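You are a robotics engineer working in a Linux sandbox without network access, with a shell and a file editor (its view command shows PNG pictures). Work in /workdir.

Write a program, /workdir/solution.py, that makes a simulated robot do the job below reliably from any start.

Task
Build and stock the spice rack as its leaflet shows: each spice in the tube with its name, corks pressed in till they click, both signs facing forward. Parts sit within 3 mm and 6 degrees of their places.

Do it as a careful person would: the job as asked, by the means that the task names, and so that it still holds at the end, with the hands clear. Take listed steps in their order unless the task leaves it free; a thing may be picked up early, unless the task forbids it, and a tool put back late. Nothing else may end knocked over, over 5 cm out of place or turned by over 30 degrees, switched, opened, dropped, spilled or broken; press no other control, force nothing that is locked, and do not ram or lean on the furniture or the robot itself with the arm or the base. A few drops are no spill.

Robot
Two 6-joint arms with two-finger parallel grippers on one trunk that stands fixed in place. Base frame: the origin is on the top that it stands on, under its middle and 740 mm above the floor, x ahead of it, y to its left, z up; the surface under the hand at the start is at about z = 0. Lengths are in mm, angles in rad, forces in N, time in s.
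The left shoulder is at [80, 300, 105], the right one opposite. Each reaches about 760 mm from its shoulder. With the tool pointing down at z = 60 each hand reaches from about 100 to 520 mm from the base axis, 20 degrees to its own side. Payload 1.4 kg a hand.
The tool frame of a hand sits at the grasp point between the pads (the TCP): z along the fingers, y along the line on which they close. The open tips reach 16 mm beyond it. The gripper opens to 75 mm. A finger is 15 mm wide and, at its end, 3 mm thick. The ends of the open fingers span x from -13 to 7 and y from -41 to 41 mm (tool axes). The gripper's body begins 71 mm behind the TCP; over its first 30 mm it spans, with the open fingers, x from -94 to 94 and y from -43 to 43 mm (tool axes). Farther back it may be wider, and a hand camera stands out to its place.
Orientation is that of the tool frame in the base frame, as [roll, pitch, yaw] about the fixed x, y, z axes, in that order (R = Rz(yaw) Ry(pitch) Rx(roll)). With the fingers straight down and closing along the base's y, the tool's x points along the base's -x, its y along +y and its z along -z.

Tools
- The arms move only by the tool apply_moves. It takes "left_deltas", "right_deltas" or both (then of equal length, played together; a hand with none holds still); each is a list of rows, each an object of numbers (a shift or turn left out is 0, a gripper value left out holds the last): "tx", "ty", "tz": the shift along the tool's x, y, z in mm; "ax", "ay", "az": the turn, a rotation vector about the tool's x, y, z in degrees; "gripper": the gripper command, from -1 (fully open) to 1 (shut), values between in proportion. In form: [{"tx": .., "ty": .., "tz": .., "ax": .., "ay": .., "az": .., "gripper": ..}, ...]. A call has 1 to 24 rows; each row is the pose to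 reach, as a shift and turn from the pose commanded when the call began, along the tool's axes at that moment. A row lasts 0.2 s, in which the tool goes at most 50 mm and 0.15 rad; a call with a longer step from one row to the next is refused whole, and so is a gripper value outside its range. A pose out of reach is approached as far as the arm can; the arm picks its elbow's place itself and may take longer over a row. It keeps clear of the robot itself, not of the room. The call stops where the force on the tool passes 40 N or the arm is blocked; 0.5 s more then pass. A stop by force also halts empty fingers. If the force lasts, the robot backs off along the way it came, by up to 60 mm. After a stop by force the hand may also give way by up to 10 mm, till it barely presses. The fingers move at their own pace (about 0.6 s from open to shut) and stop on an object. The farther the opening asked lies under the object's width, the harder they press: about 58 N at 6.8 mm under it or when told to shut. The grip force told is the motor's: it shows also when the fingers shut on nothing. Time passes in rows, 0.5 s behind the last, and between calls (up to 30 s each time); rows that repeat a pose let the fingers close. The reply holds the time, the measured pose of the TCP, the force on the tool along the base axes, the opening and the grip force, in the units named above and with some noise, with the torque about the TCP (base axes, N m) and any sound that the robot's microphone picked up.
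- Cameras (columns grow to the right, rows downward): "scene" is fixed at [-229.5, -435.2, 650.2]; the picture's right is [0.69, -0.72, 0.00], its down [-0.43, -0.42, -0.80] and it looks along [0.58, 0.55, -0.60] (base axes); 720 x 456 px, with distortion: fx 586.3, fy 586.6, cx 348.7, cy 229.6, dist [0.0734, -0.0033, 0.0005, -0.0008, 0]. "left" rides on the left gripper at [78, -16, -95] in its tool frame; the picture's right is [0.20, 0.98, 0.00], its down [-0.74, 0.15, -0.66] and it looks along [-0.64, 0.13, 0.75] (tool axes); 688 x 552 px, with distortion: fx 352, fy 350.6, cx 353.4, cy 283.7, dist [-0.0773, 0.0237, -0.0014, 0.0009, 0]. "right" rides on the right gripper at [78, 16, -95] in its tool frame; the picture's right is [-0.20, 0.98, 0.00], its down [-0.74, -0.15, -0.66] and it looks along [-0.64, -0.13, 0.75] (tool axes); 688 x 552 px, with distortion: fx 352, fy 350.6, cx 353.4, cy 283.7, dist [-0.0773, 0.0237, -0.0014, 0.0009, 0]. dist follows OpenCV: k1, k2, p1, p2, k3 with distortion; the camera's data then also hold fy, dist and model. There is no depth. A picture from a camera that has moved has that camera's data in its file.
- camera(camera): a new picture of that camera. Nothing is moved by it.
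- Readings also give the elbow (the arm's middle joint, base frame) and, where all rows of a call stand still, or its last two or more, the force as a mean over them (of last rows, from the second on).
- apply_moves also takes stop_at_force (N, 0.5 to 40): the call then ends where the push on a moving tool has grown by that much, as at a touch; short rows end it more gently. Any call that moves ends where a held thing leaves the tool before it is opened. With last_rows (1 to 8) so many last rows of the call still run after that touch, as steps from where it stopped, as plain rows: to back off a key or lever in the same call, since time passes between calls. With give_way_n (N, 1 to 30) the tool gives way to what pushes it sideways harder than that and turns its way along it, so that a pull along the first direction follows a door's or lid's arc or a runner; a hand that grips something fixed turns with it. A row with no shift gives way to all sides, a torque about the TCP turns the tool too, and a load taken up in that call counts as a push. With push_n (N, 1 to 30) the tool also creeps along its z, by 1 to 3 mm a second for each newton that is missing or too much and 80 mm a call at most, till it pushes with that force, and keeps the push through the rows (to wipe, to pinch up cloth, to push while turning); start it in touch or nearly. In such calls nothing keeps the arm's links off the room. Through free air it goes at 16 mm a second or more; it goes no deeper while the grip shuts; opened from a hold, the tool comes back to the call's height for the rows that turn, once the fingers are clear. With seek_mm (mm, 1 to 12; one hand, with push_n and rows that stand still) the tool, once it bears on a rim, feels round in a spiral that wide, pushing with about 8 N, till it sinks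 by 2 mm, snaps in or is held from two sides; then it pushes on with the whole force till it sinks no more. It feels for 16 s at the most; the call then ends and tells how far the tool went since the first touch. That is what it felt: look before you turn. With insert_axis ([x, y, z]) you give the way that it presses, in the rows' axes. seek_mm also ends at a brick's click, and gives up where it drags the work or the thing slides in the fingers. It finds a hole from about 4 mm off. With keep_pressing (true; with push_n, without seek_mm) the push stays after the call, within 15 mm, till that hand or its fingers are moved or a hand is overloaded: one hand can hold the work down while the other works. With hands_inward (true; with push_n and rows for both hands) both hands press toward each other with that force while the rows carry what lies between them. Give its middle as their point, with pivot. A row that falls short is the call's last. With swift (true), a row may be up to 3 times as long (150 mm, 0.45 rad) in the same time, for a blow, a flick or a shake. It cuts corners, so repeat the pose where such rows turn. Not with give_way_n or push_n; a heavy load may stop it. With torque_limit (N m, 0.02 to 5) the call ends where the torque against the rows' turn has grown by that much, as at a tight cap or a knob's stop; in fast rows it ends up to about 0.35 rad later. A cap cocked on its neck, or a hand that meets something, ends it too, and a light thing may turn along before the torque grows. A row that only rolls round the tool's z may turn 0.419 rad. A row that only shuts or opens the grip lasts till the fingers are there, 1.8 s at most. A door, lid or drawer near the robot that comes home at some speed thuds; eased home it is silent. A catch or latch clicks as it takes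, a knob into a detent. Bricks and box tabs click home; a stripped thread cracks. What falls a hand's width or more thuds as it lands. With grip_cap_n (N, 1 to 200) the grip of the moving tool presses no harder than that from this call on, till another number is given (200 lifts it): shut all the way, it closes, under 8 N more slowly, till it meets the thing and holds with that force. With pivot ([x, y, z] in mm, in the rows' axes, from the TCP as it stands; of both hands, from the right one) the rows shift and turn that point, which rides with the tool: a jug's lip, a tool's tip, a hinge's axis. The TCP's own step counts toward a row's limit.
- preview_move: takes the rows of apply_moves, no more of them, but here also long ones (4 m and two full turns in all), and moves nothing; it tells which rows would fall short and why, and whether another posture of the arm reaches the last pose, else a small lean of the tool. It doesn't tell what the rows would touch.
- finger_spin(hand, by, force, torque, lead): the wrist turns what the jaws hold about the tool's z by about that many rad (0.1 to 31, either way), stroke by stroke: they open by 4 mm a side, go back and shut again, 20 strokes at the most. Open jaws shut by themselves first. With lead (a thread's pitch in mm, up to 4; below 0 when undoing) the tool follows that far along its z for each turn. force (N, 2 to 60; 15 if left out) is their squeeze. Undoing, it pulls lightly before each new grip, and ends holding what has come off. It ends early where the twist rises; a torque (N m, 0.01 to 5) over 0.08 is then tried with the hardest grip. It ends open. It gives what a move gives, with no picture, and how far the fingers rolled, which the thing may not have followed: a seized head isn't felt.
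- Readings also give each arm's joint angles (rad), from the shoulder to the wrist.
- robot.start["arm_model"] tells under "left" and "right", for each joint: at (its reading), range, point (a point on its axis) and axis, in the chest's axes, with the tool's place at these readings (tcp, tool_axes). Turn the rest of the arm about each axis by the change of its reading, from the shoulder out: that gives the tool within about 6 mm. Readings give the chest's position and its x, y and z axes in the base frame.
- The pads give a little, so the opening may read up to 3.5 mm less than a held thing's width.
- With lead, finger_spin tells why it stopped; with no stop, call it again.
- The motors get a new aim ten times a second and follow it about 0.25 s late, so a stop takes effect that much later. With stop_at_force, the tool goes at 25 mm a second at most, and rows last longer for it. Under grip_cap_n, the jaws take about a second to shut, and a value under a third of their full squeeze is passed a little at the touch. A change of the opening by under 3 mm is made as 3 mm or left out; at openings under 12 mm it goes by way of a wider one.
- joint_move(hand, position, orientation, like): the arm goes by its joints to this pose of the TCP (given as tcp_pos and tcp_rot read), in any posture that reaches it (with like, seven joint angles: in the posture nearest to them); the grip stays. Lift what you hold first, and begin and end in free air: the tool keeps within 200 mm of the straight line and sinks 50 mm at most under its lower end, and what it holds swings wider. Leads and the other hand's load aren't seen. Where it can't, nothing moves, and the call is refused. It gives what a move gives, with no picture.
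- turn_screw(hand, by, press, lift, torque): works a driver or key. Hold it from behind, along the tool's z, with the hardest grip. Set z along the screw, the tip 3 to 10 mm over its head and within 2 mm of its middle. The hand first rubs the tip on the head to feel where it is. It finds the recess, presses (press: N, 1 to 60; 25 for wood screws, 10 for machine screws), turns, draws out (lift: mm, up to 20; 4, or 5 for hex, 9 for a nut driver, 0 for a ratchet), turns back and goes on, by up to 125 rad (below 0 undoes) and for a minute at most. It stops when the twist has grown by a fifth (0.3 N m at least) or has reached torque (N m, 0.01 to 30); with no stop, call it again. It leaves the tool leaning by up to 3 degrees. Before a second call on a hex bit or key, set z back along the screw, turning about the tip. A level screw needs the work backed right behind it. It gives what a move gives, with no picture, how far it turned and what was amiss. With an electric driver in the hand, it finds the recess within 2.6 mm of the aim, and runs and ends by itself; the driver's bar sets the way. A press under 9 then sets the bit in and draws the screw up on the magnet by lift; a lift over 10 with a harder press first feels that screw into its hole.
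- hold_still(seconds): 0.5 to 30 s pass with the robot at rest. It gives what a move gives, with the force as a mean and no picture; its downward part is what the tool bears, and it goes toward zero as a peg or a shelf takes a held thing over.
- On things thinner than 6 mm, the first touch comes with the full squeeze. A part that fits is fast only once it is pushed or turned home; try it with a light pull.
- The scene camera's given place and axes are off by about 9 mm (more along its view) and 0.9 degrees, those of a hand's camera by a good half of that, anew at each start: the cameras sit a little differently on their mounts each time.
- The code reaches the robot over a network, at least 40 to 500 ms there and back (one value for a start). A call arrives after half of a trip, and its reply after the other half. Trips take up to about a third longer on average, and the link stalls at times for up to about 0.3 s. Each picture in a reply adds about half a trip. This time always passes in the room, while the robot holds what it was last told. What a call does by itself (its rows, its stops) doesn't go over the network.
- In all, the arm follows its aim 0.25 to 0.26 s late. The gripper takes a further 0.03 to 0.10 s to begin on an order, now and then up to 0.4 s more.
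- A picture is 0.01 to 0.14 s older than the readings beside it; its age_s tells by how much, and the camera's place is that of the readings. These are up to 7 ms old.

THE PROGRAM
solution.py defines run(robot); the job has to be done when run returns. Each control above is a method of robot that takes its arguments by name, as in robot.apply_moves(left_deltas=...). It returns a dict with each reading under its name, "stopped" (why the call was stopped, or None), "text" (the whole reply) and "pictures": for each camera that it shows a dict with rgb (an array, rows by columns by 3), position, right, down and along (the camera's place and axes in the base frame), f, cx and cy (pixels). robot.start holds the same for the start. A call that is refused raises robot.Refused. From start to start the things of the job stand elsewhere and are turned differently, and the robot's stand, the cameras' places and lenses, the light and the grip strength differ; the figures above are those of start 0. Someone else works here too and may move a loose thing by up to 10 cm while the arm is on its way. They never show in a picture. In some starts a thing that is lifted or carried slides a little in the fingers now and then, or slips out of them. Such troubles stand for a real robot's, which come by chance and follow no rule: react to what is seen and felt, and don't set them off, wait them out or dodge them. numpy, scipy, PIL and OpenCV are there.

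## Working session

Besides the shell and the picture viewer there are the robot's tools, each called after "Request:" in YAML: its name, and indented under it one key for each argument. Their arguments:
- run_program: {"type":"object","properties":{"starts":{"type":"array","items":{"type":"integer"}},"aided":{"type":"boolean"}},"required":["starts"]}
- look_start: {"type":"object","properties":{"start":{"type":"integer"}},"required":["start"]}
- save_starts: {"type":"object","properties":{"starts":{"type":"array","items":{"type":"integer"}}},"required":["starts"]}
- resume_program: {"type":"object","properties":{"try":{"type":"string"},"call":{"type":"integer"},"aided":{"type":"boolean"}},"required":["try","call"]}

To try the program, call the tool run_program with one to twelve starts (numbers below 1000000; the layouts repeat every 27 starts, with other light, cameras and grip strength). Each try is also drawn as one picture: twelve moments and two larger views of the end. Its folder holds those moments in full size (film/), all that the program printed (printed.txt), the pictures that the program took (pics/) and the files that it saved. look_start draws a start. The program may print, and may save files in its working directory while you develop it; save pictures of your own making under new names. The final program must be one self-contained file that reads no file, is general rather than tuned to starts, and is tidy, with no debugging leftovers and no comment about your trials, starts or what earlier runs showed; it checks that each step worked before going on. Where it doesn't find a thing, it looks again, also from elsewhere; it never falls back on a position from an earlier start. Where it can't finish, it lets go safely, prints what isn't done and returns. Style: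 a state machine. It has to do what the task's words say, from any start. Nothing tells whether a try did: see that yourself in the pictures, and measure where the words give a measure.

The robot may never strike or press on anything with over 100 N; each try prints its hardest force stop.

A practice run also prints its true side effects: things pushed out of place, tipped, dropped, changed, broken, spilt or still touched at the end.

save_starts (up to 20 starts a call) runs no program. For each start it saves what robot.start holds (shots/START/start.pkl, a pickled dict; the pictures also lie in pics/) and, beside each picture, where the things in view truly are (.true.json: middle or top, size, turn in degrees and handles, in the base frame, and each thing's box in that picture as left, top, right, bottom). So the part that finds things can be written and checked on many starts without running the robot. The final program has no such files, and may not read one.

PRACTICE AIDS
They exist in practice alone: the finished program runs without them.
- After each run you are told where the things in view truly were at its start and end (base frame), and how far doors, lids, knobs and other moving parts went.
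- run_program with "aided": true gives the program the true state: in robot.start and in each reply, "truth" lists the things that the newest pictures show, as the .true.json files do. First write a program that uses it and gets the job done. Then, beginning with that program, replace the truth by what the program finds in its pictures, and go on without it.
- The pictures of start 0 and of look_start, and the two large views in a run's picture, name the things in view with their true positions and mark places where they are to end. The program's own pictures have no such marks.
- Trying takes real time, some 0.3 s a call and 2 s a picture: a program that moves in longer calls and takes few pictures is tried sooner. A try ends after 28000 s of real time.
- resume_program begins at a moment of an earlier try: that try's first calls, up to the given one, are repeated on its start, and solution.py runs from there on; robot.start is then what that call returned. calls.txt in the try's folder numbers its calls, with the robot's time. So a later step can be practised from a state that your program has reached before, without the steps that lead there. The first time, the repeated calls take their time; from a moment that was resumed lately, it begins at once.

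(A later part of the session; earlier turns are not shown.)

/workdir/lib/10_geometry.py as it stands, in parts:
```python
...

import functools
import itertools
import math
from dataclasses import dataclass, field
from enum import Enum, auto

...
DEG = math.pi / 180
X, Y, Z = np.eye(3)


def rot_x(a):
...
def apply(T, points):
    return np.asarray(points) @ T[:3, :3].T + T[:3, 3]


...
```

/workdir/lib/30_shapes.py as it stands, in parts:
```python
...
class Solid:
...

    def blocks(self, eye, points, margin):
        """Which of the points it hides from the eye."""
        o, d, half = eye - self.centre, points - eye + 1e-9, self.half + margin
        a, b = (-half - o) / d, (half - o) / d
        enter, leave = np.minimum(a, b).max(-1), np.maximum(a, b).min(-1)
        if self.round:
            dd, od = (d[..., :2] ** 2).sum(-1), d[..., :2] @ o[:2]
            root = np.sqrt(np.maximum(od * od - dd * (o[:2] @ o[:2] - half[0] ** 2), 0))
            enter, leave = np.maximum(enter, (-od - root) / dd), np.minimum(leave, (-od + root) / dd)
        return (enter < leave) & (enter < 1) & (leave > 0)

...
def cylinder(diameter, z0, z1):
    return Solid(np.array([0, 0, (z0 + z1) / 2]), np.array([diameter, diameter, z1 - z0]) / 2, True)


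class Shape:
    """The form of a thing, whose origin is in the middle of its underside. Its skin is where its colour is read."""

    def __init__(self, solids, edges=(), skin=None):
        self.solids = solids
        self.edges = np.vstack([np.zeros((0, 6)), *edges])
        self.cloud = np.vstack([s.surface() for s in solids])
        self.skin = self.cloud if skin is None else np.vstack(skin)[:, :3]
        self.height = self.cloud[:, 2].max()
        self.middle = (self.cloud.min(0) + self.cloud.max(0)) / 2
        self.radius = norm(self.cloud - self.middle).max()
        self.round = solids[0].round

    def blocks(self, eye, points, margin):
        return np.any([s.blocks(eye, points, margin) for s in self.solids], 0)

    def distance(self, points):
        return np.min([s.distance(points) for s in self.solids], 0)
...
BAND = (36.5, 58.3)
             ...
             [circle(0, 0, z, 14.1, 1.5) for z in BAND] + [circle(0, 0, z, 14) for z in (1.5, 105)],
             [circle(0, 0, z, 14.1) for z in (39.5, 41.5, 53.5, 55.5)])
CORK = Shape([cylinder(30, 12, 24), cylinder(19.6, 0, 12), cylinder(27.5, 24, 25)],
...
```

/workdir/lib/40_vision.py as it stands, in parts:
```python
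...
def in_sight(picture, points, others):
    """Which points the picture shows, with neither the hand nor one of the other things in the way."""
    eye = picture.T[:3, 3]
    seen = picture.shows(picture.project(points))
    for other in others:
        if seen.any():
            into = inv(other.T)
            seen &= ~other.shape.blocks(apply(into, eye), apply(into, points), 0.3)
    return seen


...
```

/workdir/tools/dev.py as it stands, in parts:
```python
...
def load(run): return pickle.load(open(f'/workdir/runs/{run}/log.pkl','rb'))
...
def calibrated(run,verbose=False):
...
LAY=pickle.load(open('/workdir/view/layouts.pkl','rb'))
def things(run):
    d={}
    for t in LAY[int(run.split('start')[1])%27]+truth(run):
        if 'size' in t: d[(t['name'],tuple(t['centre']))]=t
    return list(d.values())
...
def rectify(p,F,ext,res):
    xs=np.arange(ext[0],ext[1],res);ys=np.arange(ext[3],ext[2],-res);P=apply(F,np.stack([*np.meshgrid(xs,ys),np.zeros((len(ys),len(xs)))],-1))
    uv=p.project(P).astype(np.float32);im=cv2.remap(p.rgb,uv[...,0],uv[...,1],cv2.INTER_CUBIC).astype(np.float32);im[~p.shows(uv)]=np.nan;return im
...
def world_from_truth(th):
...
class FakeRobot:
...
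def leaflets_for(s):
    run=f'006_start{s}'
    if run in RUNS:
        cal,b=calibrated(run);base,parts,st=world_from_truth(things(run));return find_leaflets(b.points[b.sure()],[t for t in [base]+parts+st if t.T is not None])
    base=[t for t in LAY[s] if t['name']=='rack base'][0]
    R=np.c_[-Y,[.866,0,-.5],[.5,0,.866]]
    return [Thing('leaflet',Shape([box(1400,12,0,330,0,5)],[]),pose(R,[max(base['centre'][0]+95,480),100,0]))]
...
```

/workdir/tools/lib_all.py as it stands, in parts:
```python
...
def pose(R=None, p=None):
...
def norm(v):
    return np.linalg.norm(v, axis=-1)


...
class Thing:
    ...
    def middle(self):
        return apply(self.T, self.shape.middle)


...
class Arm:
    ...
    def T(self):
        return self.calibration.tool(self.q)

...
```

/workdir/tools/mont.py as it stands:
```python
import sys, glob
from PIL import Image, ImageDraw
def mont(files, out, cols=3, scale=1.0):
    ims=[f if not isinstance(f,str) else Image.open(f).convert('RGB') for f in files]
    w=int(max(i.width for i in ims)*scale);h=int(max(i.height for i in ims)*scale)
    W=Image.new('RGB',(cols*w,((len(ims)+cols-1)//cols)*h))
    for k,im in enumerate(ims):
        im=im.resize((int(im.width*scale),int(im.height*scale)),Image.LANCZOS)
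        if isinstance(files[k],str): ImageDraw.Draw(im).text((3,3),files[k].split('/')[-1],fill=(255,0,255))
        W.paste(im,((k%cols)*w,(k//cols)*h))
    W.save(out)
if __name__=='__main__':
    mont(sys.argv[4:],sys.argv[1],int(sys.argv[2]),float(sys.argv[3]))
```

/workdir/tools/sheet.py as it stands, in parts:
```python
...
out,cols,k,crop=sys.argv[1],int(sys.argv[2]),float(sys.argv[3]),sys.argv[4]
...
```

```bash
cd /workdir; cat tools/det1.py tools/det2.py tools/clut.py tools/tints.py tools/plans.py tools/selfc.py tools/sheet.py; cat runs/010_start2/printed.txt | head -120; tools/py - <<E
from dev import *
for s in range(27):
    d={}
    for t in LAY[s]: d.setdefault(t['name'],[]).append(t)
    print(s,' '.join('%s(%d,%d,%d;%d)'%(k[:9],*t['centre'][:2],t.get('foot_top_z',[0])[0],t.get('yaw',0)) for k in ('rack base','top rail','header sign','vanilla pod bundle','red-labelled tube','cork stopper') for t in d.get(k,[])))
print(set(t['name'] for s in range(27) for t in LAY[s]))
E
```

```text
from dev import *
def moved(e,x,y,z): return e+[x,y,z,0,0,0]
CS=np.vstack([CARD_STAND.outline(1e4*Z),moved(UPRIGHT.edges[UPRIGHT.edges[:,2]>58],28,-5,6),moved(UPRIGHT.edges[UPRIGHT.edges[:,2]>58],-28,-5,6),line((-50,69,175),(50,69,175)),line((-30,-72,41),(30,-72,41)),rectangle(0,69,40,106,16)])
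for run in RUNS:
    cal,b=calibrated(run);base,parts,st=world_from_truth(things(run));t0=time.time()
    O=Overview(b.pictures,(40,-420),(680,800));o=run[4:]
    top=lambda s:s.outline(1e4*Z)
    for name,e,turns,tr,n in (('base',top(BASE),2,[base],3),('rail',top(RAIL),2,[parts[2]],3),('card',CS,1,st[:1],3),('fill',top(FILLING_STAND),1,st[1:],3),
        ('cork',top(CORK),99,parts[9:12],8),('tube',TUBE.edges[(TUBE.edges[:,2]>30)&(TUBE.edges[:,2]<60)],99,parts[3:6],6)):
        M=O.matches(e,turns,n);o+=' |'+name+' ';known=[t for t in [base,parts[2]]+st if t.T is not None]
        for T,sc in zip(M,O.scores):
            hit=any(t.T is not None and norm((t.T-T)[:2,3])<7 for t in tr)
            if not hit and name in('cork','tube') and clearance(T[None,:3,3]+[0,0,5],known,30)<0: continue
            o+=('*' if hit else '')+'%d'%(100*sc)+('(%d,%d)'%tuple(T[:2,3]) if not hit and name in('tube','cork') and sc>.17 else '')+' '
    print(o,'%.0fs'%(time.time()-t0),[tuple(p.T[:2,3].astype(int).tolist()) for p in parts[3:6]+parts[9:12]] if run[9:] in ('3','16','23','6') else '',flush=True)
from dev import *
for run in RUNS:
    cal,b=calibrated(run);base,parts,st=world_from_truth(things(run));t0=time.time()
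    O=Overview(b.pictures,(40,-420),(680,800));known=[t for t in [base]+parts[:9]+parts[12:]+st if t.T is not None]+fixtures()
    M=O.matches(CORK.outline(1e4*Z),99,14,known);rows=[]
    for T,sc in zip(M,O.scores):
        V=best_views(b.pictures,CORK,T,known)
        T,f=locate(V,CORK,T,np.array([2.5,2.5,.5,0,0,0]),known)
        hit=any(norm((t.T-T)[:2,3])<10 for t in parts[9:12])
        top=colour_at(V,apply(T,circle(0,0,25,8,6)[:,:3]),known);sd=colour_at(V,facing(T,15,[15,18,21]),known)
        rows.append((f.support,hit,sc,len(V),top,sd,T[:2,3]))
    rows.sort(key=lambda r:-r[0]);print(run[4:],'%.0fs'%(time.time()-t0),sum(r[1] for r in rows))
    for i,r in enumerate(rows):
        if r[1] or i<5 and r[0]>.45: print('   ','*' if r[1] else ' ','%.2f %.2f n%d'%(r[0],r[2],r[3]),(r[4][1:]/r[4][0]),(r[5][1:]/r[5][0]),'%.0f %.2f'%(r[4][0],r[5][0]/r[4][0]),r[6].round())
from dev import *
ims=[]
for run in RUNS:
    cal,b=calibrated(run);base,parts,st=world_from_truth(things(run));t0=time.time()
    known=[t for t in [base]+parts+st if t.T is not None]+fixtures()+leaflets_for(int(run[9:]))
    O=Overview(b.pictures,(0,-480),(680,800));H=O.heights()
    for t in known: H[t.shape.distance(apply(inv(t.T),np.dstack([O.xy,np.minimum(H,t.middle()[2]) if t.name!='leaflet' else H])))<14]=0
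    col=cv2.applyColorMap((H*1.7).astype(np.uint8),cv2.COLORMAP_JET);col[H==0]=0
    for t in known:
        if t.name!='leaflet': draw(col,(apply(t.T,t.shape.cloud)[::2,:2]-O.low)/CELL,(90,90,90))
    ims.append(col[::-1]);print(run,time.time()-t0,flush=True)
cv2.imwrite('view/a.png',np.vstack([np.hstack(ims[:6]),np.hstack(ims[6:])]))
from dev import *
import collections
C=collections.defaultdict(list);SU=collections.defaultdict(list)
for run in RUNS:
    cal,b=calibrated(run);base,parts,st=world_from_truth(things(run));al=[base]+parts+st
    for q in [base]+parts:
        oth=[t for t in al if t is not q];V=best_views(b.pictures,q.shape,q.T,oth)
        if not V: continue
        V=[p for p in V if p.hand==V[0].hand]
        T,f=locate(V,q.shape,q.T,np.array([4,4,1,0,0,0 if q.shape.round else DEG]),oth,(8,4,3));n=q.name.rstrip(' 123')
        C[n].append(tint_at(V,q.shape,T,oth));SU[n].append(f.support)
        if q is base:
            for x in SOCKET_X: C['label%d'%x].append(tint_at(b.pictures,BASE,T,oth,grid(x+np.arange(-18,19,6),[-46],[6,8,14,16])))
            C['back'].append(tint_at(b.pictures,BASE,T,oth,grid(np.arange(-18,19,6),[46],[6,8,14,16])))
for n,c in C.items(): print('%-12s'%n,np.median(c,0),np.min(c,0),np.max(c,0),np.sort(SU[n])[[0,1,2,len(SU[n])//2]] if n in SU else '')
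from dev import *
for s in map(int,sys.argv[1:]):
    rb=FakeRobot(s);arms=[Arm(rb,h) for h in SIDE];base,parts,st=world_from_truth(things(f'006_start{s}') if f'006_start{s}' in RUNS else LAY[s])
    if base.T[1,0]>0: base.T=base.T@pose(rot_z(math.pi))
    fixed=fixtures()+st+leaflets_for(s)+[base];o='';t0=time.time()
    for p in parts:
        if p.T is None: o+=' ?';p.T=base.T@p.seat;continue
        oth=fixed+[q for q in parts if q is not p and q.T is not None]
        pl=plan_move(arms,p,base.T@p.seat,oth)
        o+=' %s:'%(p.name[:2]+p.name[-1])+('%s%d(%.1f)'%(pl.arm.hand[0],round(math.degrees(math.acos(-pl.grip.tool[2,2]))),pl.cost) if pl else 'NONE(%d,%d)'%tuple(p.T[:2,3]))
        p.T=base.T@p.seat
    print(s,base.T[:2,3],'%.0fs'%(time.time()-t0),o,flush=True)
from dev import *
R=pickle.load(open('runs/010_start23/rec.pkl','rb'))
R=[(q,t) for q,t in R if 'every row' in t or "robot's body" in t];bad=np.array(["robot's body" in t for q,t in R])
h='left';S=shoulder(h)*[1,1,0]
def feats(q):
    F=links(h,q);P=apply(F[-1],hand_cloud(h,75));r=norm((P-S)[:,:2])
    a,b=F[1][:3,3],F[2][:3,3];t=np.clip((P-a)@(b-a)/264**2,0,1);d=norm(P-a-t[:,None]*(b-a))
    wr=np.linspace(F[3][:3,3],F[4][:3,3],3);tw=np.clip((wr-a)@(b-a)/264**2,0,1)
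    post=norm((P-[-12,0,0])[:,:2]).min()
    return np.r_[r[P[:,2]<150].min() if (P[:,2]<150).any() else 300,d.min(),norm(wr-a-tw[:,None]*(b-a)).min(),post,norm(F[-1][:2,3]-S[:2]),F[-1][2,3],np.degrees(q)]
Fe=np.array([feats(q) for q,t in R])
for k,n in enumerate(['foot','upper','wrist','post','tcp r']): print(n,'ok',np.percentile(Fe[~bad,k],[0,2,10,50]),'bad',np.percentile(Fe[bad,k],[10,50,90,98,100]))
o=np.argsort(Fe[:,1]);print(''.join('X' if b else '.' for b in bad[o]));print(Fe[o,1][::12])
o=np.argsort(Fe[:,0]);print(''.join('X' if b else '.' for b in bad[o]));print(Fe[o,0][::12])
print(Fe[bad][np.argsort(-np.minimum(Fe[bad,0],Fe[bad,1]))[:8]].round(0));print(Fe[~bad][np.argsort(np.minimum(Fe[~bad,0],Fe[~bad,1]))[:8]].round(0))
import sys,glob,cv2,numpy as np
# sheet.py out cols scale crop(x0,y0,x1,y1|-) files...
out,cols,k,crop=sys.argv[1],int(sys.argv[2]),float(sys.argv[3]),sys.argv[4]
ims=[]
for f in sys.argv[5:]:
    im=cv2.imread(f)
    if crop!='-':
        x0,y0,x1,y1=map(int,crop.split(','));im=im[y0:y1,x0:x1]
    im=cv2.resize(im[::-1,::-1],None,fx=k,fy=k,interpolation=cv2.INTER_CUBIC if k>1 else cv2.INTER_AREA)
    cv2.putText(im,f.split('/')[-1][:-4],(4,14),0,0.5,(255,255,255),1,cv2.LINE_AA);ims.append(im)
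while len(ims)%cols: ims.append(0*ims[0])
cv2.imwrite(out,np.vstack([np.hstack(ims[i:i+cols]) for i in range(0,len(ims),cols)]))
== upright 1 left 28 6
seen 0.7 gap 10.9 in hand 0.7 [-0.6  0.4 -0.5 -0.2  0.   0. ]
  hover 0.6 [ 0.9 -0.  -1.2  0.1  1.1  0. ] base 0.8 off [ 1.4 -3.4 18.  -1.   0.2  0.1]
  try [-1.2  0.2 13.4] [ 0.2 -0.2  6.4] F [ 0.1  0.1 -0.2]
  down [ 0.7 -0.   0.1] [ 0.6  0.  -1.4]
  press 6 [-0.3 -1.3 -0.7 -0.4 -0.   0. ] [-0.   0.3 -5.7] 
  press 12 [-1.9 -2.6 -1.5 -0.7  0.3 -0.2] [  0.1   0.2 -11.9] 
  seated 0.6 [-1.2  0.2  0.4  0.1 -0.7  0. ] base 0.8 off [ 0.2  1.4  0.5  1.  -0.4 -0.1]
  after 0.6 [ 0.7  0.6 -0.8 -0.2  0.5  0. ] 
== upright 2 left 28 30
seen 0.7 gap 10.9 in hand 0.7 [-1.4  0.2 -0.4 -0.1 -0.2  0.2]
  hover 0.7 [ 0.8  0.1 -0.8 -0.2  1.2 -0.3] base 0.8 off [ 0.9 -1.8 20.8 -0.6  0.   0.3]
  try [ 0.3 -0.2 12.9] [ 0.4 -0.2  6.1] F [ 0.  0. -0.]
  down [ 0.3 -0.6  0. ] [ 0.4  0.  -0.8]
  press 6 [-1.1 -1.4 -0.9 -0.5  0.3 -0. ] [ 0.2  0.3 -5.7] 
  press 12 [-2.1 -2.1 -2.1 -0.8  0.8 -0.1] [  0.1   0.2 -11.6] 
  seated 0.7 [ 0.4  0.  -0.2 -0.1  0.3 -0.1] base 0.8 off [ 0.5 -0.3 -0.  -0.9 -0.7  0.3]
  after 0.7 [ 0.   0.4 -0.9  0.   0.2 -0. ] 
== rail left 7 55
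seen 0.8 gap 47.2 in hand 0.8 [ 1.   0.  -1.   0.2  0.3  0. ]
  hover 0.8 [ 0.6 -0.2  4.6  0.2 -0.2 -0. ] base 0.7 off [-0.8  0.2 16.7  0.  -0.2  0.5]
  try [-0.2  0.2 14.3] [-0.1 -0.6  7.8] F [ 0.2  0.1 -0.4]
  down [-0.4  0.6 -0.3] [ 0.   0.  -0.7]
  press 6 [-1.6 -1.5 -1.  -0.3 -0.1 -0.2] [ 0.   0.2 -5.7] 
  press 12 [-2.1 -1.7 -1.9 -0.5  0.1 -0.1] [  0.    0.1 -11.6] 
  seated 0.8 [-0.   0.1  0.  -0.   0.2  0. ] base 0.7 off [ 0.6 -0.8 -0.3  0.  -0.2  0.1]
  after 0.8 [-0.7 -0.7 -0.5 -0.2 -0.4  0. ] 
== red tube left 21 78
seen 0.7 gap 26.1 in hand 0.6 [ 0.3 -0.9 -3.3  0.6  0.7 -0.2]
  hover 0.8 [-0.2 -0.1  2.  -0.  -1.5  0. ] base 0.8 off [-1.1 -1.  79.4  1.2 -0.5  0.2]
  try [-0.4 -0.1 77.1] [-0.5 -0.1 69.9] F [ 0.1 -0.  -0.5]
  socket [-0.   0.3  9.2] [ 0.  -0.  -0.1]
  down [ 0.9 -0.2  2.1] [ 0.5 -0.  -2.2]
  press 6 [ 0.4 -1.1  1.4 -0.2 -0.5  0. ] [-0.1  0.1 -5.6] 
  press 12 [-1.  -2.   0.5 -0.5 -0.3 -0. ] [ -0.1   0.1 -11.6] 
  seated 0.4 [-6.3  0.5  0.9 -0.2 -3.5  0.1] base 0.7 off [ 4.   6.1  4.1  3.7 -2.1 -0.1]
  after 0.6 [-0.3 -0.7  2.4 -0.1  0.   0. ] 
== cinnamon left 21 102
seen 0.8 gap 10.9 in hand 0.9 [-0.2  0.4  0.3 -0.1  0.4  0. ]
  hover 0.9 [-0.  -0.   0.5  0.1  0.6 -0. ] base 0.8 off [-0.00e+00 -1.60e+00  1.13e+02 -8.00e-01  1.00e-01 -2.00e-01]
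down [0.  0.5 0.8 0.1 0.3 0.1] None
  after 0.0 [ 0.  0.  0. -0.  0.  0.] 
== cork 1 left 14 121
seen 0.5 gap 28.1 in hand 0.7 [-0.8  0.3 -4.9 -0.   2.2 -0. ]
  hover 0.8 [ 1.   0.1 -0.7  0.1  0.8 -0. ] base 0.6 off [ 1.2 -2.3 16.1 -0.9  0.7 -0. ]
  try [-0.1  0.1 13.2] [ 0.1 -0.2  6.1] F [ 0.1  0.1 -0.5]
  down [ 0.4 -0.6  1.6] [ 0.5  0.1 -1.8]
  press 6 [-1.5 -1.   0.9 -0.4  0.2 -0.1] [ 0.2  0.2 -5.8] 
  press 12 [-2.8 -2.7 -0.1 -1.   0.5 -0.2] [  0.    0.4 -11.6] 
  press 20 [-3.4 -1.9 -2.  -1.   1.1  0.1] [ -0.2   0.  -19.1] heard: snap
  press 28 [-5.  -1.6 -7.9 -1.2  2.2  0.4] [ -0.8   0.2 -25.1] 
  seated 0.8 [ 0.6  0.  -0.6  0.   2.8 -0. ] base 0.6 off [-0.3  0.3  0.1 -3.1  0.3  0.2]
  after 0.6 [-0.4  0.3  0.7 -0.2 -0.7  0. ] 
== header sign left 40 145
seen 0.7 gap 2.0 in hand 0.9 [-0.3  0.1  0.1  0.3 -0.3  0.3]
  hover 0.8 [-0.2  0.2 -0.  -0.1 -0.1 -0. ] base 0.2 off [-1.2  0.3 22.   0.3 -0.1  0.2]
  try [-0.4  0.3 17.1] [ 1. -0. 10.] F [ 0.1 -0.1 -0.4]
  down [ 1.2 -0.9  2.4] [ 0.3 -0.3 -1.8]
  press 6 [ 0.1  0.2  1.4  0.1 -0.2 -0.1] [ 0.1 -0.1 -5.8] 
  press 12 [-1.5  1.2 -0.1  0.5  0.2 -0. ] [ -0.   -0.1 -11.7] 
  seated 0.8 [-2.2  0.7  0.9 -0.2 -0.8  0.2] base 0.8 off [ 2.3  0.9  3.   0.6 -0.7 -0.2]
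  after 0.8 [ 0.1  0.2  1.1  0.9 -1.8 -0. ] 
== price sign right 50 169
seen 0.5 gap 59.7 in hand 0.9 [-1.4 -0.  -0.3  0.1 -1.1 -0. ]
  hover 0.9 [ 0.8  0.1 -1.1 -0.1 -0.1  0.1] base 0.8 off [ 4.7 -2.  18.2  0.8 -0.  -0.1]
  try [-0.9 -0.5 13. ] [ 0.7  0.1 11.5] F [ 0.5  0.5 -1.1]
  stuck 0.8 [-1.9  0.1  1.8 -0.  -1.5  0.1] base 0.8 off [-1.3  2.4 11.4  1.9 -0.   0.3]
  try [-0.7 -0.2 13.2] [ 2.7 -0.7  8.3] F [-0.1  0.1 -0. ]
  down [1.1 0.6 0.7] [ 0.2  0.3 -0.5]
  press 6 [-0.8  0.1 -1.5 -0.1  0.2  0. ] [ 0.2 -0.  -5.8] 
  press 12 [-1.6 -1.5 -4.7 -0.8  0.6  0.1] [  0.    0.  -11.5] 
  seated 0.7 [-0.2  0.1 -0.  -0.1 -0.3  0.2] base 0.7 off [ 0.8  1.8  0.3  0.3  0.  -0.2]
  after 0.9 [ 0.5 -0.3  1.1  0.1  0.4  0. ] 
0 rack base(405,62,0;-81) top rail(188,114,0;159) header si(416,-133,5;-82) vanilla p(346,242,5;-89) red-label(369,361,0;61) cork stop(218,-3,0;-83) cork stop(133,-118,0;-126) cork stop(144,-56,0;-90)
1 rack base(396,180,0;-78) top rail(166,106,0;170) header si(438,-22,5;-78) vanilla p(337,349,5;-90) red-label(137,399,0;-97) cork stop(180,-38,0;-60) cork stop(231,-95,0;14) cork stop(148,-173,0;99)
2 rack base(398,189,0;-75) top rail(238,64,0;-95) header si(450,-24,5;-87) vanilla p(337,349,5;-90) red-label(261,277,0;-27) cork stop(139,-160,0;161) cork stop(357,-184,0;97) cork stop(120,145,0;175)
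3 rack base(383,358,0;-99) top rail(227,361,0;-90) header si(451,165,5;-90) red-label(307,669,0;-18) cork stop(236,202,0;108) cork stop(218,83,0;-20) cork stop(521,125,0;24)
4 rack base(417,84,0;-84) top rail(190,159,0;0) header si(451,-135,5;-90) vanilla p(338,273,5;-95) red-label(164,298,0;64) cork stop(121,-72,0;176) cork stop(139,0,0;156) cork stop(313,28,0;-71)
5 rack base(338,380,0;-91) top rail(232,340,0;80) header si(451,165,5;-90) vanilla p(337,549,5;-90) red-label(95,509,0;-3) cork stop(186,127,0;-146) cork stop(147,444,0;-149) cork stop(208,16,0;-16)
6 rack base(376,388,0;-107) top rail(203,378,0;-55) header si(448,174,5;-91) vanilla p(319,566,5;-93) red-label(92,531,0;87) cork stop(234,122,0;118) cork stop(122,93,0;-150) cork stop(102,172,0;105)
7 rack base(371,58,0;-87) top rail(245,56,0;-92) header si(425,-145,5;-84) vanilla p(348,241,5;-89) red-label(180,321,0;-113) cork stop(492,-188,0;93) cork stop(148,139,0;58) cork stop(152,-31,0;57)
8 rack base(407,84,0;-100) top rail(191,137,0;-11) header si(352,-135,5;-88) vanilla p(337,249,5;-90) red-label(337,309,5;-90) cork stop(212,-15,0;6) cork stop(128,7,0;-119) cork stop(296,-15,0;-58)
9 rack base(369,267,0;-110) top rail(172,273,0;76) header si(451,65,5;-90) vanilla p(337,449,5;-90) red-label(141,440,0;54) cork stop(160,-84,0;-132) cork stop(181,51,0;-75) cork stop(249,-9,0;178)
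10 rack base(398,195,0;-97) top rail(188,112,0;-7) header si(392,-10,5;-87) vanilla p(337,349,5;-90) red-label(172,372,0;-43) cork stop(466,-19,0;123) cork stop(273,270,0;114) cork stop(183,-48,0;-69)
11 rack base(415,267,0;-94) top rail(287,293,0;-88) header si(435,67,5;-89) vanilla p(337,449,5;-90) red-label(503,556,0;-6) cork stop(222,28,0;-83) cork stop(110,-22,0;-31) cork stop(206,209,0;18)
12 rack base(384,72,0;-92) top rail(251,81,0;-86) header si(399,-145,5;-101) vanilla p(327,241,5;-92) red-label(275,364,0;173) cork stop(178,-89,0;-26) cork stop(153,39,0;-115) cork stop(169,-178,0;-7)
13 rack base(353,95,0;-93) top rail(254,84,0;-93) header si(413,-136,5;-86) vanilla p(340,268,5;-92) red-label(144,130,0;102) cork stop(149,-151,0;142) cork stop(168,-53,0;17) cork stop(175,39,0;43)
14 rack base(388,279,0;-91) top rail(260,263,0;-70) header si(451,65,5;-90) vanilla p(326,442,5;-92) red-label(100,451,0;-113) cork stop(139,146,0;176) cork stop(211,-60,0;136) cork stop(109,34,0;32)
15 rack base(370,62,0;-88) top rail(156,48,0;-94) header si(451,-135,5;-90) vanilla p(286,234,5;-91) red-label(229,60,0;-91) cork stop(209,-124,0;26) cork stop(280,-23,0;168) cork stop(195,-257,0;19)
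16 rack base(358,416,0;-93) top rail(130,438,0;170) header si(401,215,5;-90) vanilla p(287,599,5;-90) red-label(214,709,0;-53) cork stop(174,213,0;47) cork stop(116,100,0;14) cork stop(132,349,0;50)
17 rack base(394,94,0;-96) top rail(255,84,0;-100) header si(413,-125,5;-95) vanilla p(337,249,5;-90) red-label(166,315,0;-120) cork stop(80,-100,0;-97) cork stop(139,-36,0;50) cork stop(161,-187,0;157)
18 rack base(393,361,0;-93) top rail(284,376,0;-88) header si(442,153,5;-95) vanilla p(337,549,5;-90) red-label(147,425,0;-5) cork stop(217,103,0;-101) cork stop(164,555,0;-160) cork stop(206,280,0;160)
19 rack base(387,83,0;82) top rail(256,76,0;-87) header si(396,-131,5;-96) vanilla p(337,249,5;-90) red-label(351,353,0;-7) cork stop(119,56,0;-20) cork stop(152,-69,0;-133) cork stop(20,-95,0;-89)
20 rack base(377,279,0;-86) top rail(250,290,0;-96) header si(435,69,5;-97) vanilla p(337,449,5;-90) red-label(365,560,0;8) cork stop(353,-46,0;-149) cork stop(544,1,0;-1) cork stop(130,190,0;-52)
21 rack base(370,64,0;-101) top rail(223,21,0;-89) header si(445,-144,5;-92) vanilla p(344,233,5;-93) red-label(61,124,0;67) cork stop(125,-153,0;-126) cork stop(116,0,0;-74) cork stop(622,-121,0;11)
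22 rack base(400,137,0;-86) top rail(289,112,0;-91) header si(430,-107,5;-92) vanilla p(345,289,5;-89) red-label(204,414,0;149) cork stop(218,148,0;60) cork stop(137,-198,0;-159) cork stop(203,-146,0;-134)
23 rack base(398,364,0;-94) top rail(156,431,0;3) header si(431,146,5;-100) vanilla p(337,549,5;-90) red-label(112,498,0;-172) cork stop(221,215,0;61) cork stop(517,109,0;-15) cork stop(190,367,0;-165)
24 rack base(383,80,0;-77) top rail(245,67,0;-85) header si(451,-135,5;-90) vanilla p(344,238,5;-90) red-label(112,176,0;-81) cork stop(158,61,0;128) cork stop(171,-135,0;18) cork stop(239,-142,0;-157)
25 rack base(403,73,0;-95) top rail(248,73,0;-98) header si(451,-135,5;-90) vanilla p(343,235,5;-93) red-label(101,158,0;67) cork stop(101,9,0;46) cork stop(245,-100,0;1) cork stop(256,-154,0;-169)
26 rack base(393,93,0;-104) top rail(173,97,0;-92) header si(389,-108,5;-75) vanilla p(337,249,5;-90) red-label(397,362,0;30) cork stop(84,50,0;156) cork stop(508,-192,0;-106) cork stop(236,40,0;30)
{'green-labelled tube', 'card stand', 'long cinnamon bark', 'burr spindle', 'vanilla pod bundle', 'header sign', 'rack base', 'rack upright', 'blue-labelled tube', 'napkin', 'price sign', 'ring burr', 'cork stopper', 'red-labelled tube', 'top rail', 'iron bridge', 'steel crank', 'walnut mill box', 'lemongrass stalk'}
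```

View /workdir/start0/pics/000_scene.png

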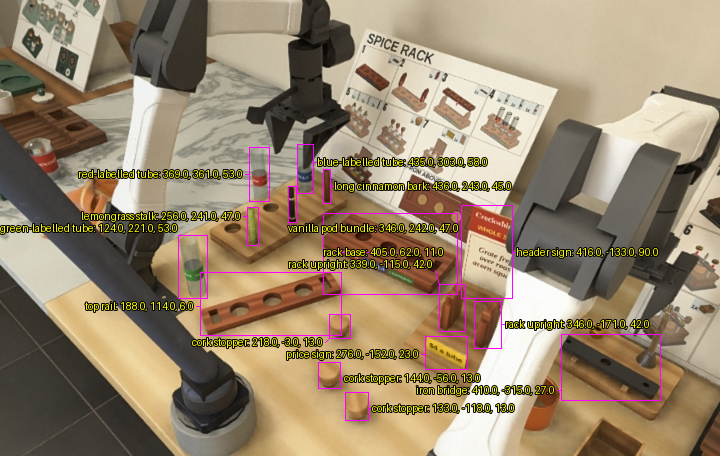

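View /workdir/runs/010_start2/film.png

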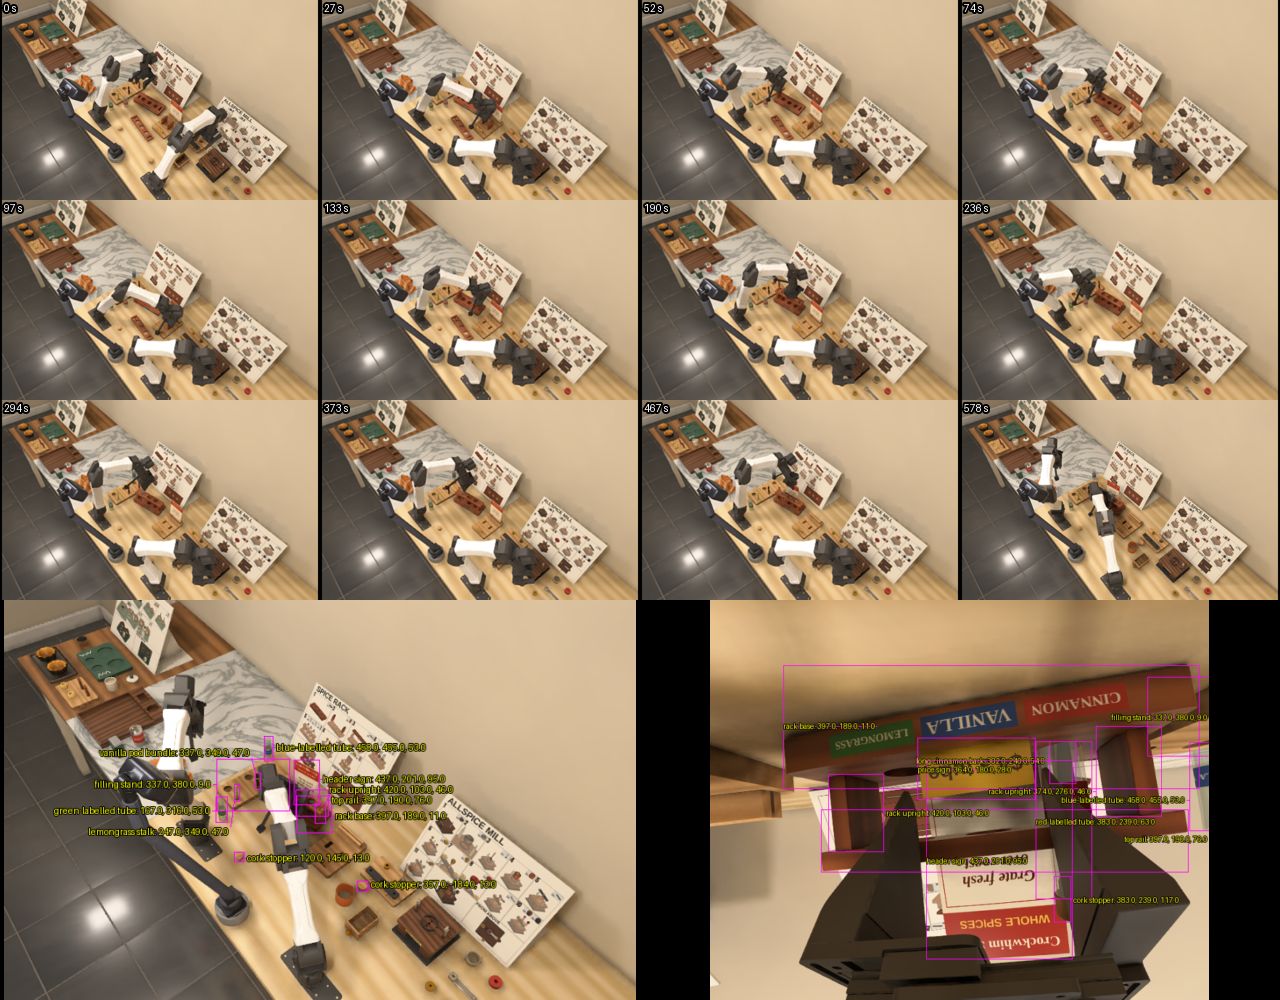

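```bash
cd /workdir; ls view | head -80; tools/py - <<E
from dev import *
cal,b=calibrated('006_start2');base,parts,st=world_from_truth(things('006_start2'))
L=leaflets_for(2)
for l in L: print(l.T, l.shape.solids[0].centre,l.shape.solids[0].half)
l=max(L,key=lambda l:l.middle()[1] if l.middle()[1]<400 else -999)
c=l.shape.solids[0].centre;h=l.shape.solids[0].half
F=l.T@pose(np.c_[X,Z,-Y])
best=[]
for p in b.pictures:
    im=rectify(p,F,(c[0]-h[0],c[0]+h[0],0,360),.45)
    best.append((np.isfinite(im[...,0]).mean()/norm(p.T[:3,3]-l.middle()),im))
best.sort(key=lambda r:-r[0])
cv2.imwrite('view/a.png',np.hstack([np.nan_to_num(im)[...,::-1] for _,im in best[:2]]))
E
```

```text
a.png
fing.pkl
g0.png
g1.png
g2.png
layouts.pkl
[[  0.04   0.86   0.51 536.76]
 [ -1.     0.03   0.02   0.  ]
 [  0.    -0.51   0.86   0.  ]
 [  0.     0.     0.     1.  ]] [-224.22    5.    172.81] [244.7    6.   172.81]
[[  0.     0.86   0.51 501.41]
 [ -1.     0.     0.     0.  ]
 [  0.    -0.51   0.86   0.  ]
 [  0.     0.     0.     1.  ]] [298.74   5.   165.  ] [131.29   6.   165.  ][ WARN:0@2.611] global loadsave.cpp:1063 imwrite_ Unsupported depth image for selected encoder is fallbacked to CV_8U.
```

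View /workdir/view/a.png

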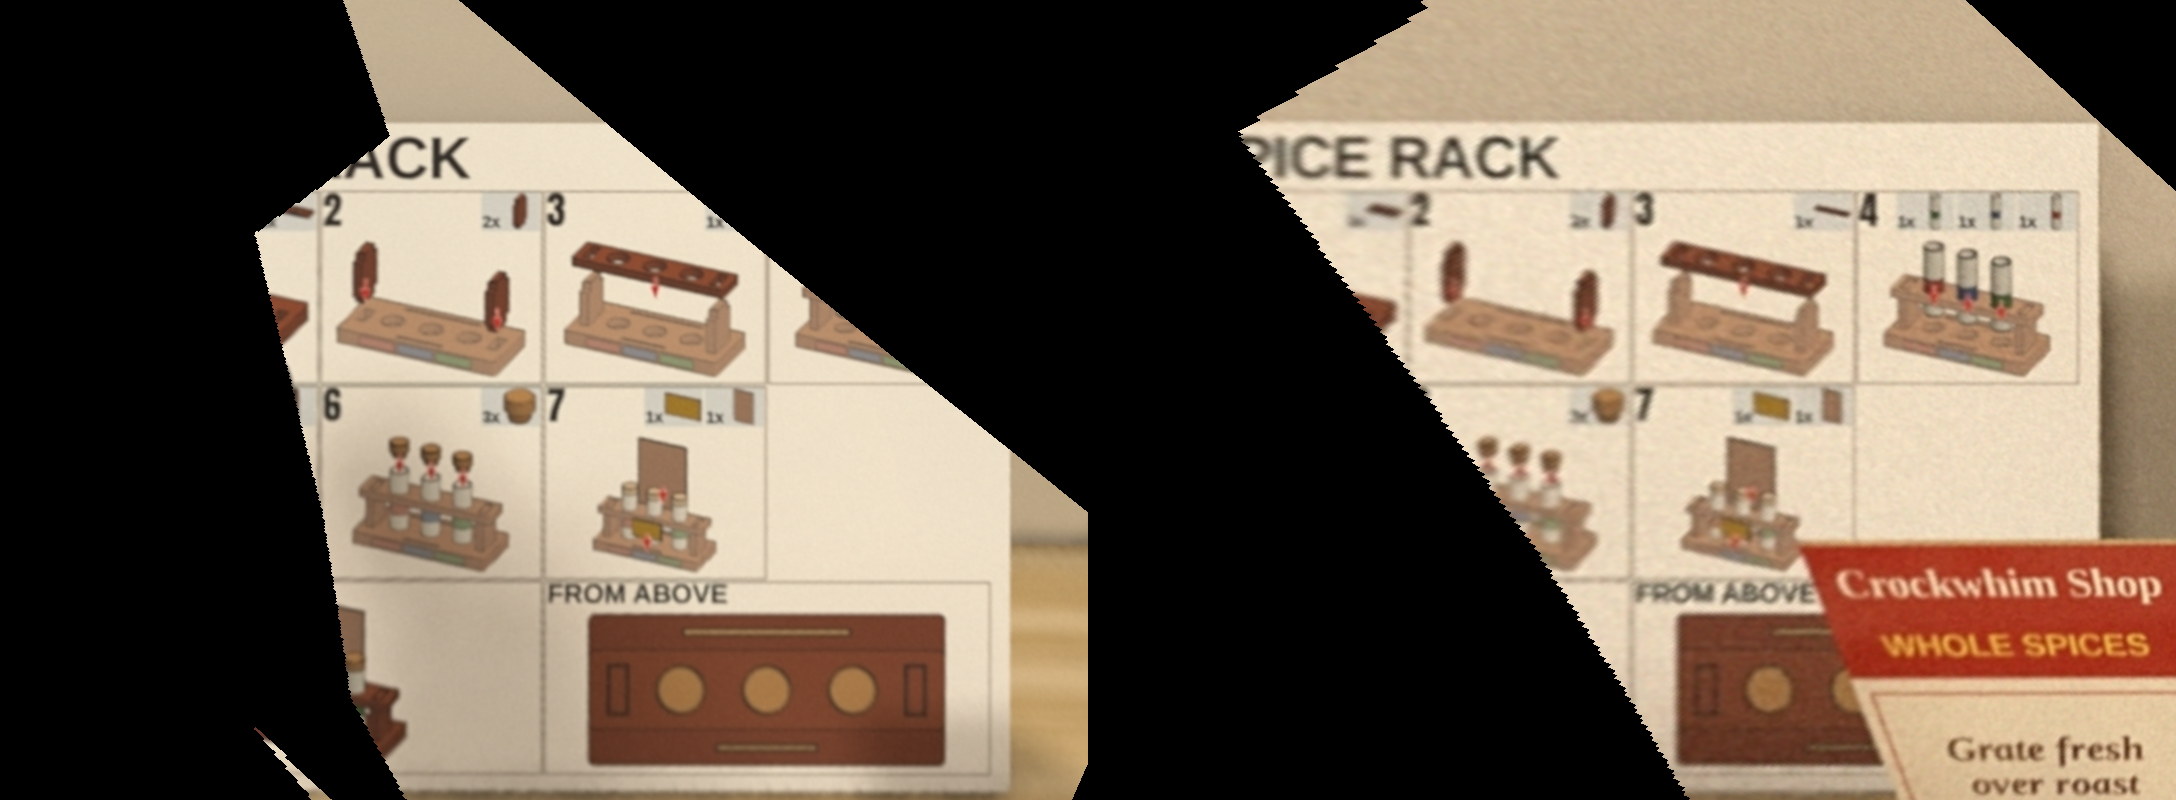

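```bash
cd /workdir; cp -r lib lib_old_e3
python - <<'E'
import re
p='/workdir/lib/10_geometry.py';s=open(p).read()
s=s.replace("import functools\nimport itertools\nimport math\nfrom dataclasses import dataclass, field\n","import copy\nimport functools\nimport heapq\nimport itertools\nimport math\nfrom dataclasses import dataclass\n")
s=s.replace("X, Y, Z = np.eye(3)\n","X, Y, Z = np.eye(3)\nORIGIN = np.zeros(3)\n")
open(p,'w').write(s)
p='/workdir/lib/30_shapes.py';s=open(p).read()
s=s.replace('''    """The form of a thing, whose origin is in the middle of its underside. Its skin is where its colour is read."""

    def __init__(self, solids, edges=(), skin=None):
        self.solids = solids
''','''    """The form of a thing, whose origin is in the middle of its underside.

    Its skin is where its colour is read, and its screens are those of its solids that can't be seen through.
    """

    def __init__(self, solids, edges=(), skin=None, screens=None):
        self.solids = solids
        self.screens = screens or solids
''')
s=s.replace('''    def blocks(self, eye, points, margin):
        return np.any([s.blocks(eye, points, margin) for s in self.solids], 0)
''','''    def blocks(self, eye, points, margin):
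        return np.any([s.blocks(eye, points, margin) for s in self.solids], 0)

    def hides(self, eye, points):
        return np.any([s.blocks(eye, points, 0.3) for s in self.screens], 0)
''')
s=s.replace("for z in (39.5, 41.5, 53.5, 55.5)])","for z in (39.5, 41.5, 53.5, 55.5)], [cylinder(28, *BAND)])")
open(p,'w').write(s)
p='/workdir/lib/40_vision.py';s=open(p).read()
s=s.replace("~other.shape.blocks(apply(into, eye), apply(into, points), 0.3)","~other.shape.hides(apply(into, eye), apply(into, points))")
open(p,'w').write(s)
E
tools/py - <<E
from dev import *
P=np.array([np.r_[FakeRobot(s).start['left_tcp_pos'],FakeRobot(s).start['right_tcp_pos']] for s in range(27)]);print(P.min(0),P.max(0))
for s in range(27):
    d={}
    for t in LAY[s]: d.setdefault(t['name'],[]).append(t)
    print(s,' '.join('%s(%d,%d,%d;%d)'%(k[:4],*t['centre'][:2],t.get('foot_top_z',[0])[0],t.get('yaw',0)) for k in ('price sign','blue-labelled tube','green-labelled tube','napkin','iron bridge') for t in d.get(k,[])))
print([t for t in LAY[0] if t['name']=='napkin' or t['name']=='iron bridge'])
E
cat src/probe_head.py | head -30; grep -h "side eff\|heard" -r runs/*/printed.txt | sort | uniq -c | sort -rn | head
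```

```text
[  67.3  296.1  103.7  304.9 -300.   117.5] [ 398.4  642.9  129.6  398.5 -296.2  125.3]
0 pric(276,-152,5;-82) blue(435,303,5;-89) gree(124,221,0;-127) iron(410,-315,23;-90)
1 pric(301,-52,5;-78) blue(381,463,0;5) iron(410,-215,23;-90)
2 pric(309,-30,5;-87) blue(458,455,0;-74) gree(167,316,0;1)
3 pric(310,165,5;-90) blue(122,507,0;-133) gree(178,535,0;-1)
4 pric(310,-135,5;-90) blue(433,325,5;-95) gree(239,15,0;129) iron(410,-315,23;-90)
5 pric(310,165,5;-90) blue(397,661,0;9) gree(312,660,0;62)
6 blue(338,670,0;-169) gree(78,459,0;-144)
7 pric(286,-160,5;-84) blue(436,304,5;-89) gree(353,363,0;-53) iron(410,-315,23;-90)
8 pric(211,-139,5;-88) blue(269,363,0;112) gree(386,361,0;57) iron(410,-315,23;-90)
9 pric(310,65,5;-90) blue(150,555,0;76) gree(519,503,0;178)
10 pric(251,-18,5;-87) gree(162,297,0;-148) iron(410,-215,23;-90)
11 pric(294,64,5;-89) gree(221,364,0;92) napk(128,717,0;0)
12 pric(261,-117,5;-101) blue(119,164,0;117) gree(181,145,0;-138) iron(410,-315,23;-90)
13 pric(273,-146,5;-86) blue(439,84,0;-100) gree(149,216,0;-38) iron(410,-315,23;-90)
14 pric(310,65,5;-90) blue(456,561,0;-114) gree(337,564,0;-92)
15 pric(310,-135,5;-90) blue(469,37,0;54) gree(450,267,0;1) iron(410,-315,23;-90)
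16 pric(260,215,5;-90) blue(120,609,0;42) gree(125,673,0;-178)
17 pric(273,-112,5;-95) blue(538,359,0;173) gree(174,166,0;-158) iron(410,-315,23;-90)
18 pric(302,165,5;-95) blue(203,438,0;170) gree(83,597,0;-119)
19 pric(256,-116,5;-96) blue(118,130,0;66) gree(179,68,0;142) iron(410,-315,23;-90)
20 pric(295,87,5;-97) blue(139,495,0;-12) gree(175,435,0;106)
21 pric(304,-139,5;-92) blue(370,359,0;134) gree(119,154,0;-24) iron(410,-315,23;-90)
22 pric(289,-102,5;-92) blue(363,410,0;-93) gree(150,213,0;-156) iron(410,-265,23;-90)
23 pric(292,170,5;-100) blue(390,658,0;-83) gree(139,549,0;-28)
24 pric(310,-135,5;-90) blue(254,356,0;113) gree(240,-80,0;-156) iron(410,-315,23;-90)
25 pric(310,-135,5;-90) blue(297,356,0;-14) gree(124,66,0;-155) iron(410,-315,23;-90)
26 pric(253,-145,5;-75) blue(260,98,0;95) gree(302,363,0;-6) iron(410,-315,23;-90)
[{'name': 'iron bridge', 'centre': [410.0, -315.0, 27.0], 'size': [132.0, 24.0, 8.0], 'yaw': -90.0, 'tilt': 0, 'foot_top_z': [23.0, 31.0]}]

import pickle, time
LOG = []
def keep(tag, r):
    LOG.append((tag, r))
    return r
def rpy(R):
    return [float(v) for v in Rotation.from_matrix(R).as_euler('xyz')]
def jm(robot, hand, T):
    a = inverse(hand, T)
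    t = time.time()
    try:
        r = robot.joint_move(hand=hand, position=[float(v) for v in T[:3, 3]], orientation=rpy(T[:3, :3]), like=[float(v) for v in reading_of(hand, a)])
    except robot.Refused as e:
        print('refused', e); return None
    print('jm %.1fs' % (time.time() - t), 't', r['t'], np.round(T[:3, 3], 1), np.round(np.array(r[hand + '_tcp_pos']) - T[:3, 3], 1), np.round(np.degrees(angles_of(hand, r[hand + '_joint angles']) - a), 1), r[hand+'_force'], r['stopped'])
    return keep('jm', r)
def cam(robot, c):
    t = time.time()
    r = robot.camera(camera=c)
    print('cam %.1fs' % (time.time() - t), r.get('t'))
    return keep('cam', r)
def polar(hand, az, r, z, tilt, roll=0, side=0):
    az = math.radians(az)
    R = tool_rotation(az, math.radians(tilt)) @ rot_x(math.radians(side)) @ rot_z(math.radians(roll))
    return pose(R, [60 + r * math.cos(az), 300 * SIDE[hand] + r * math.sin(az), z])
      1   press 20 [-3.4 -1.9 -2.  -1.   1.1  0.1] [ -0.2   0.  -19.1] heard: snap
```

```bash
cd /workdir; tools/py tools/selfc.py; tools/py - <<E
from dev import *
R=pickle.load(open('runs/010_start23/rec.pkl','rb'))
import collections,re
for t,n in collections.Counter(re.sub(r'-?\d+(\.\d+)?','N',t) for q,t in R).most_common(6): print(n,t[:420].replace('\n',' | '))
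E
```

```text
foot ok [ 26.94  45.53  61.97 106.87] bad [  5.26  36.29  75.44 135.08 171.03]
upper ok [18.39 32.49 47.61 81.49] bad [  3.79  26.87  60.99 120.84 148.9 ]
wrist ok [105.93 134.7  164.64 201.7 ] bad [114.75 151.09 187.5  232.29 243.66]
post ok [ 13.66  45.64  84.57 293.01] bad [ 88.28 227.89 334.65 379.07 396.52]
tcp r ok [ 98.56 108.4  127.58 184.92] bad [ 63.91 108.71 170.23 206.21 228.38]
XXXXXXXXXXXXXXXXXXXXXXXXXXXXXXXXXXXXXXXXXXX.XXXXXXXXXXXXXXXXXXXXXX.XXXXX.X.XXX.XXXXXXX.X.XXXXX.X.X.X....XX....XX....XX..X..X..XX..X.X..............X....X....X.....................X...................XX..............................X.X..........X......X..
[  1.59   3.97   7.31  15.15  20.71  28.12  32.36  37.8   44.36  48.54  54.73  61.95  67.51  71.8   76.89  83.88  89.13  94.48 103.47 115.07 129.3  154.48]
XXXXXXXXXXXXXXXXXXXXXXXXXXXXXXXXXXXXXXXXXX.XXXXXXXXXXXXXXXXXXXX.XXXXXXX.XXX.X.XXXXXXXXX...XX.XX....X.XX.XXXXX...XX.XXXX..XX....X.......X......X...................................X..X..................XX............X..............X...........X............
[  0.32   6.15  13.21  22.99  30.03  39.12  44.73  51.48  59.58  65.24  75.22  84.    89.56  94.55 101.58 110.33 114.67 126.38 141.55 154.43 170.87 201.14]
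[[ 171.  149.  234.    1.  215.   32. -107.   16.  113.   79.   10.  100.]
 [ 154.  133.  233.    4.  189.  109. -106.   -6.  114.   77.  -11.  -46.]
 [ 138.  122.  216.   22.  205.   80. -104.   -5.  126.   67.  -19.   60.]
 [ 125.  117.  211.   29.  168.   16.  -97.   12.  125.   74.   -3.  -94.]
 [ 125.   93.  244.   21.  228.   49. -123.    4.  119.   59.  -10.    2.]
 [ 109.   92.  206.  397.  141.   59.   83.   -3.  128.   72.    0.  -33.]
 [ 111.   84.  230.    8.  170.   16.  -96.   14.  122.   65.   -6.  -18.]
 [  86.   73.  178.  389.  129.   20.   61.   -6.  137.   68.  -10.  -85.]]
[[ 105.   18.  188.  303.  107.   97.   43.  -24.  131.   77.   14.   17.]
 [  27.   39.  171.  288.  119.  130.    6.  -67.  139.   68.    2.   33.]
 [ 111.   30.  201.  270.  134.  101.  -30.  -12.  127.   78.  -21.    0.]
 [ 112.   32.  202.  174.  117.   95.  -47.  -13.  126.   79.    7.   11.]
 [ 105.   33.  205.  346.  112.   79.   31.    8.  122.   85.   12.   22.]
 [ 124.   34.  202.  319.  133.  102.  101.  -22.  128.   75.   14.   19.]
 [  47.   40.  201.  340.  201.  104.   81.  -36.  138.   49.  -15.   15.]
 [  41.   46.  150.  144.  106.   97. -106.  -64.  144.   72.  -21.  -49.]]
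142 every row is in reach
47 left hand would fall short: row N (row N: the arm would meet the robot's body; short by N mm and N rad; no clear posture reaches the last pose from here; it does with the tool turned by [N, N, N] rad about the base axes)
24 left hand would fall short: row N, N (row N: the arm would meet the robot's body; short by N mm and N rad; no clear posture reaches the last pose from here)
18 left hand would fall short: row N (row N: the arm would meet the robot's body; short by N mm and N rad; no clear posture reaches the last pose from here)
15 left hand would fall short: row N, N (row N: the arm would meet the robot's body; short by N mm and N rad; no clear posture reaches the last pose from here; it does with the tool turned by [N, N, N] rad about the base axes)
6 left hand would fall short: row N (row N: joint N at its end (N is at the shoulder); short by N mm and N rad; another posture of the arm reaches the last pose)
```

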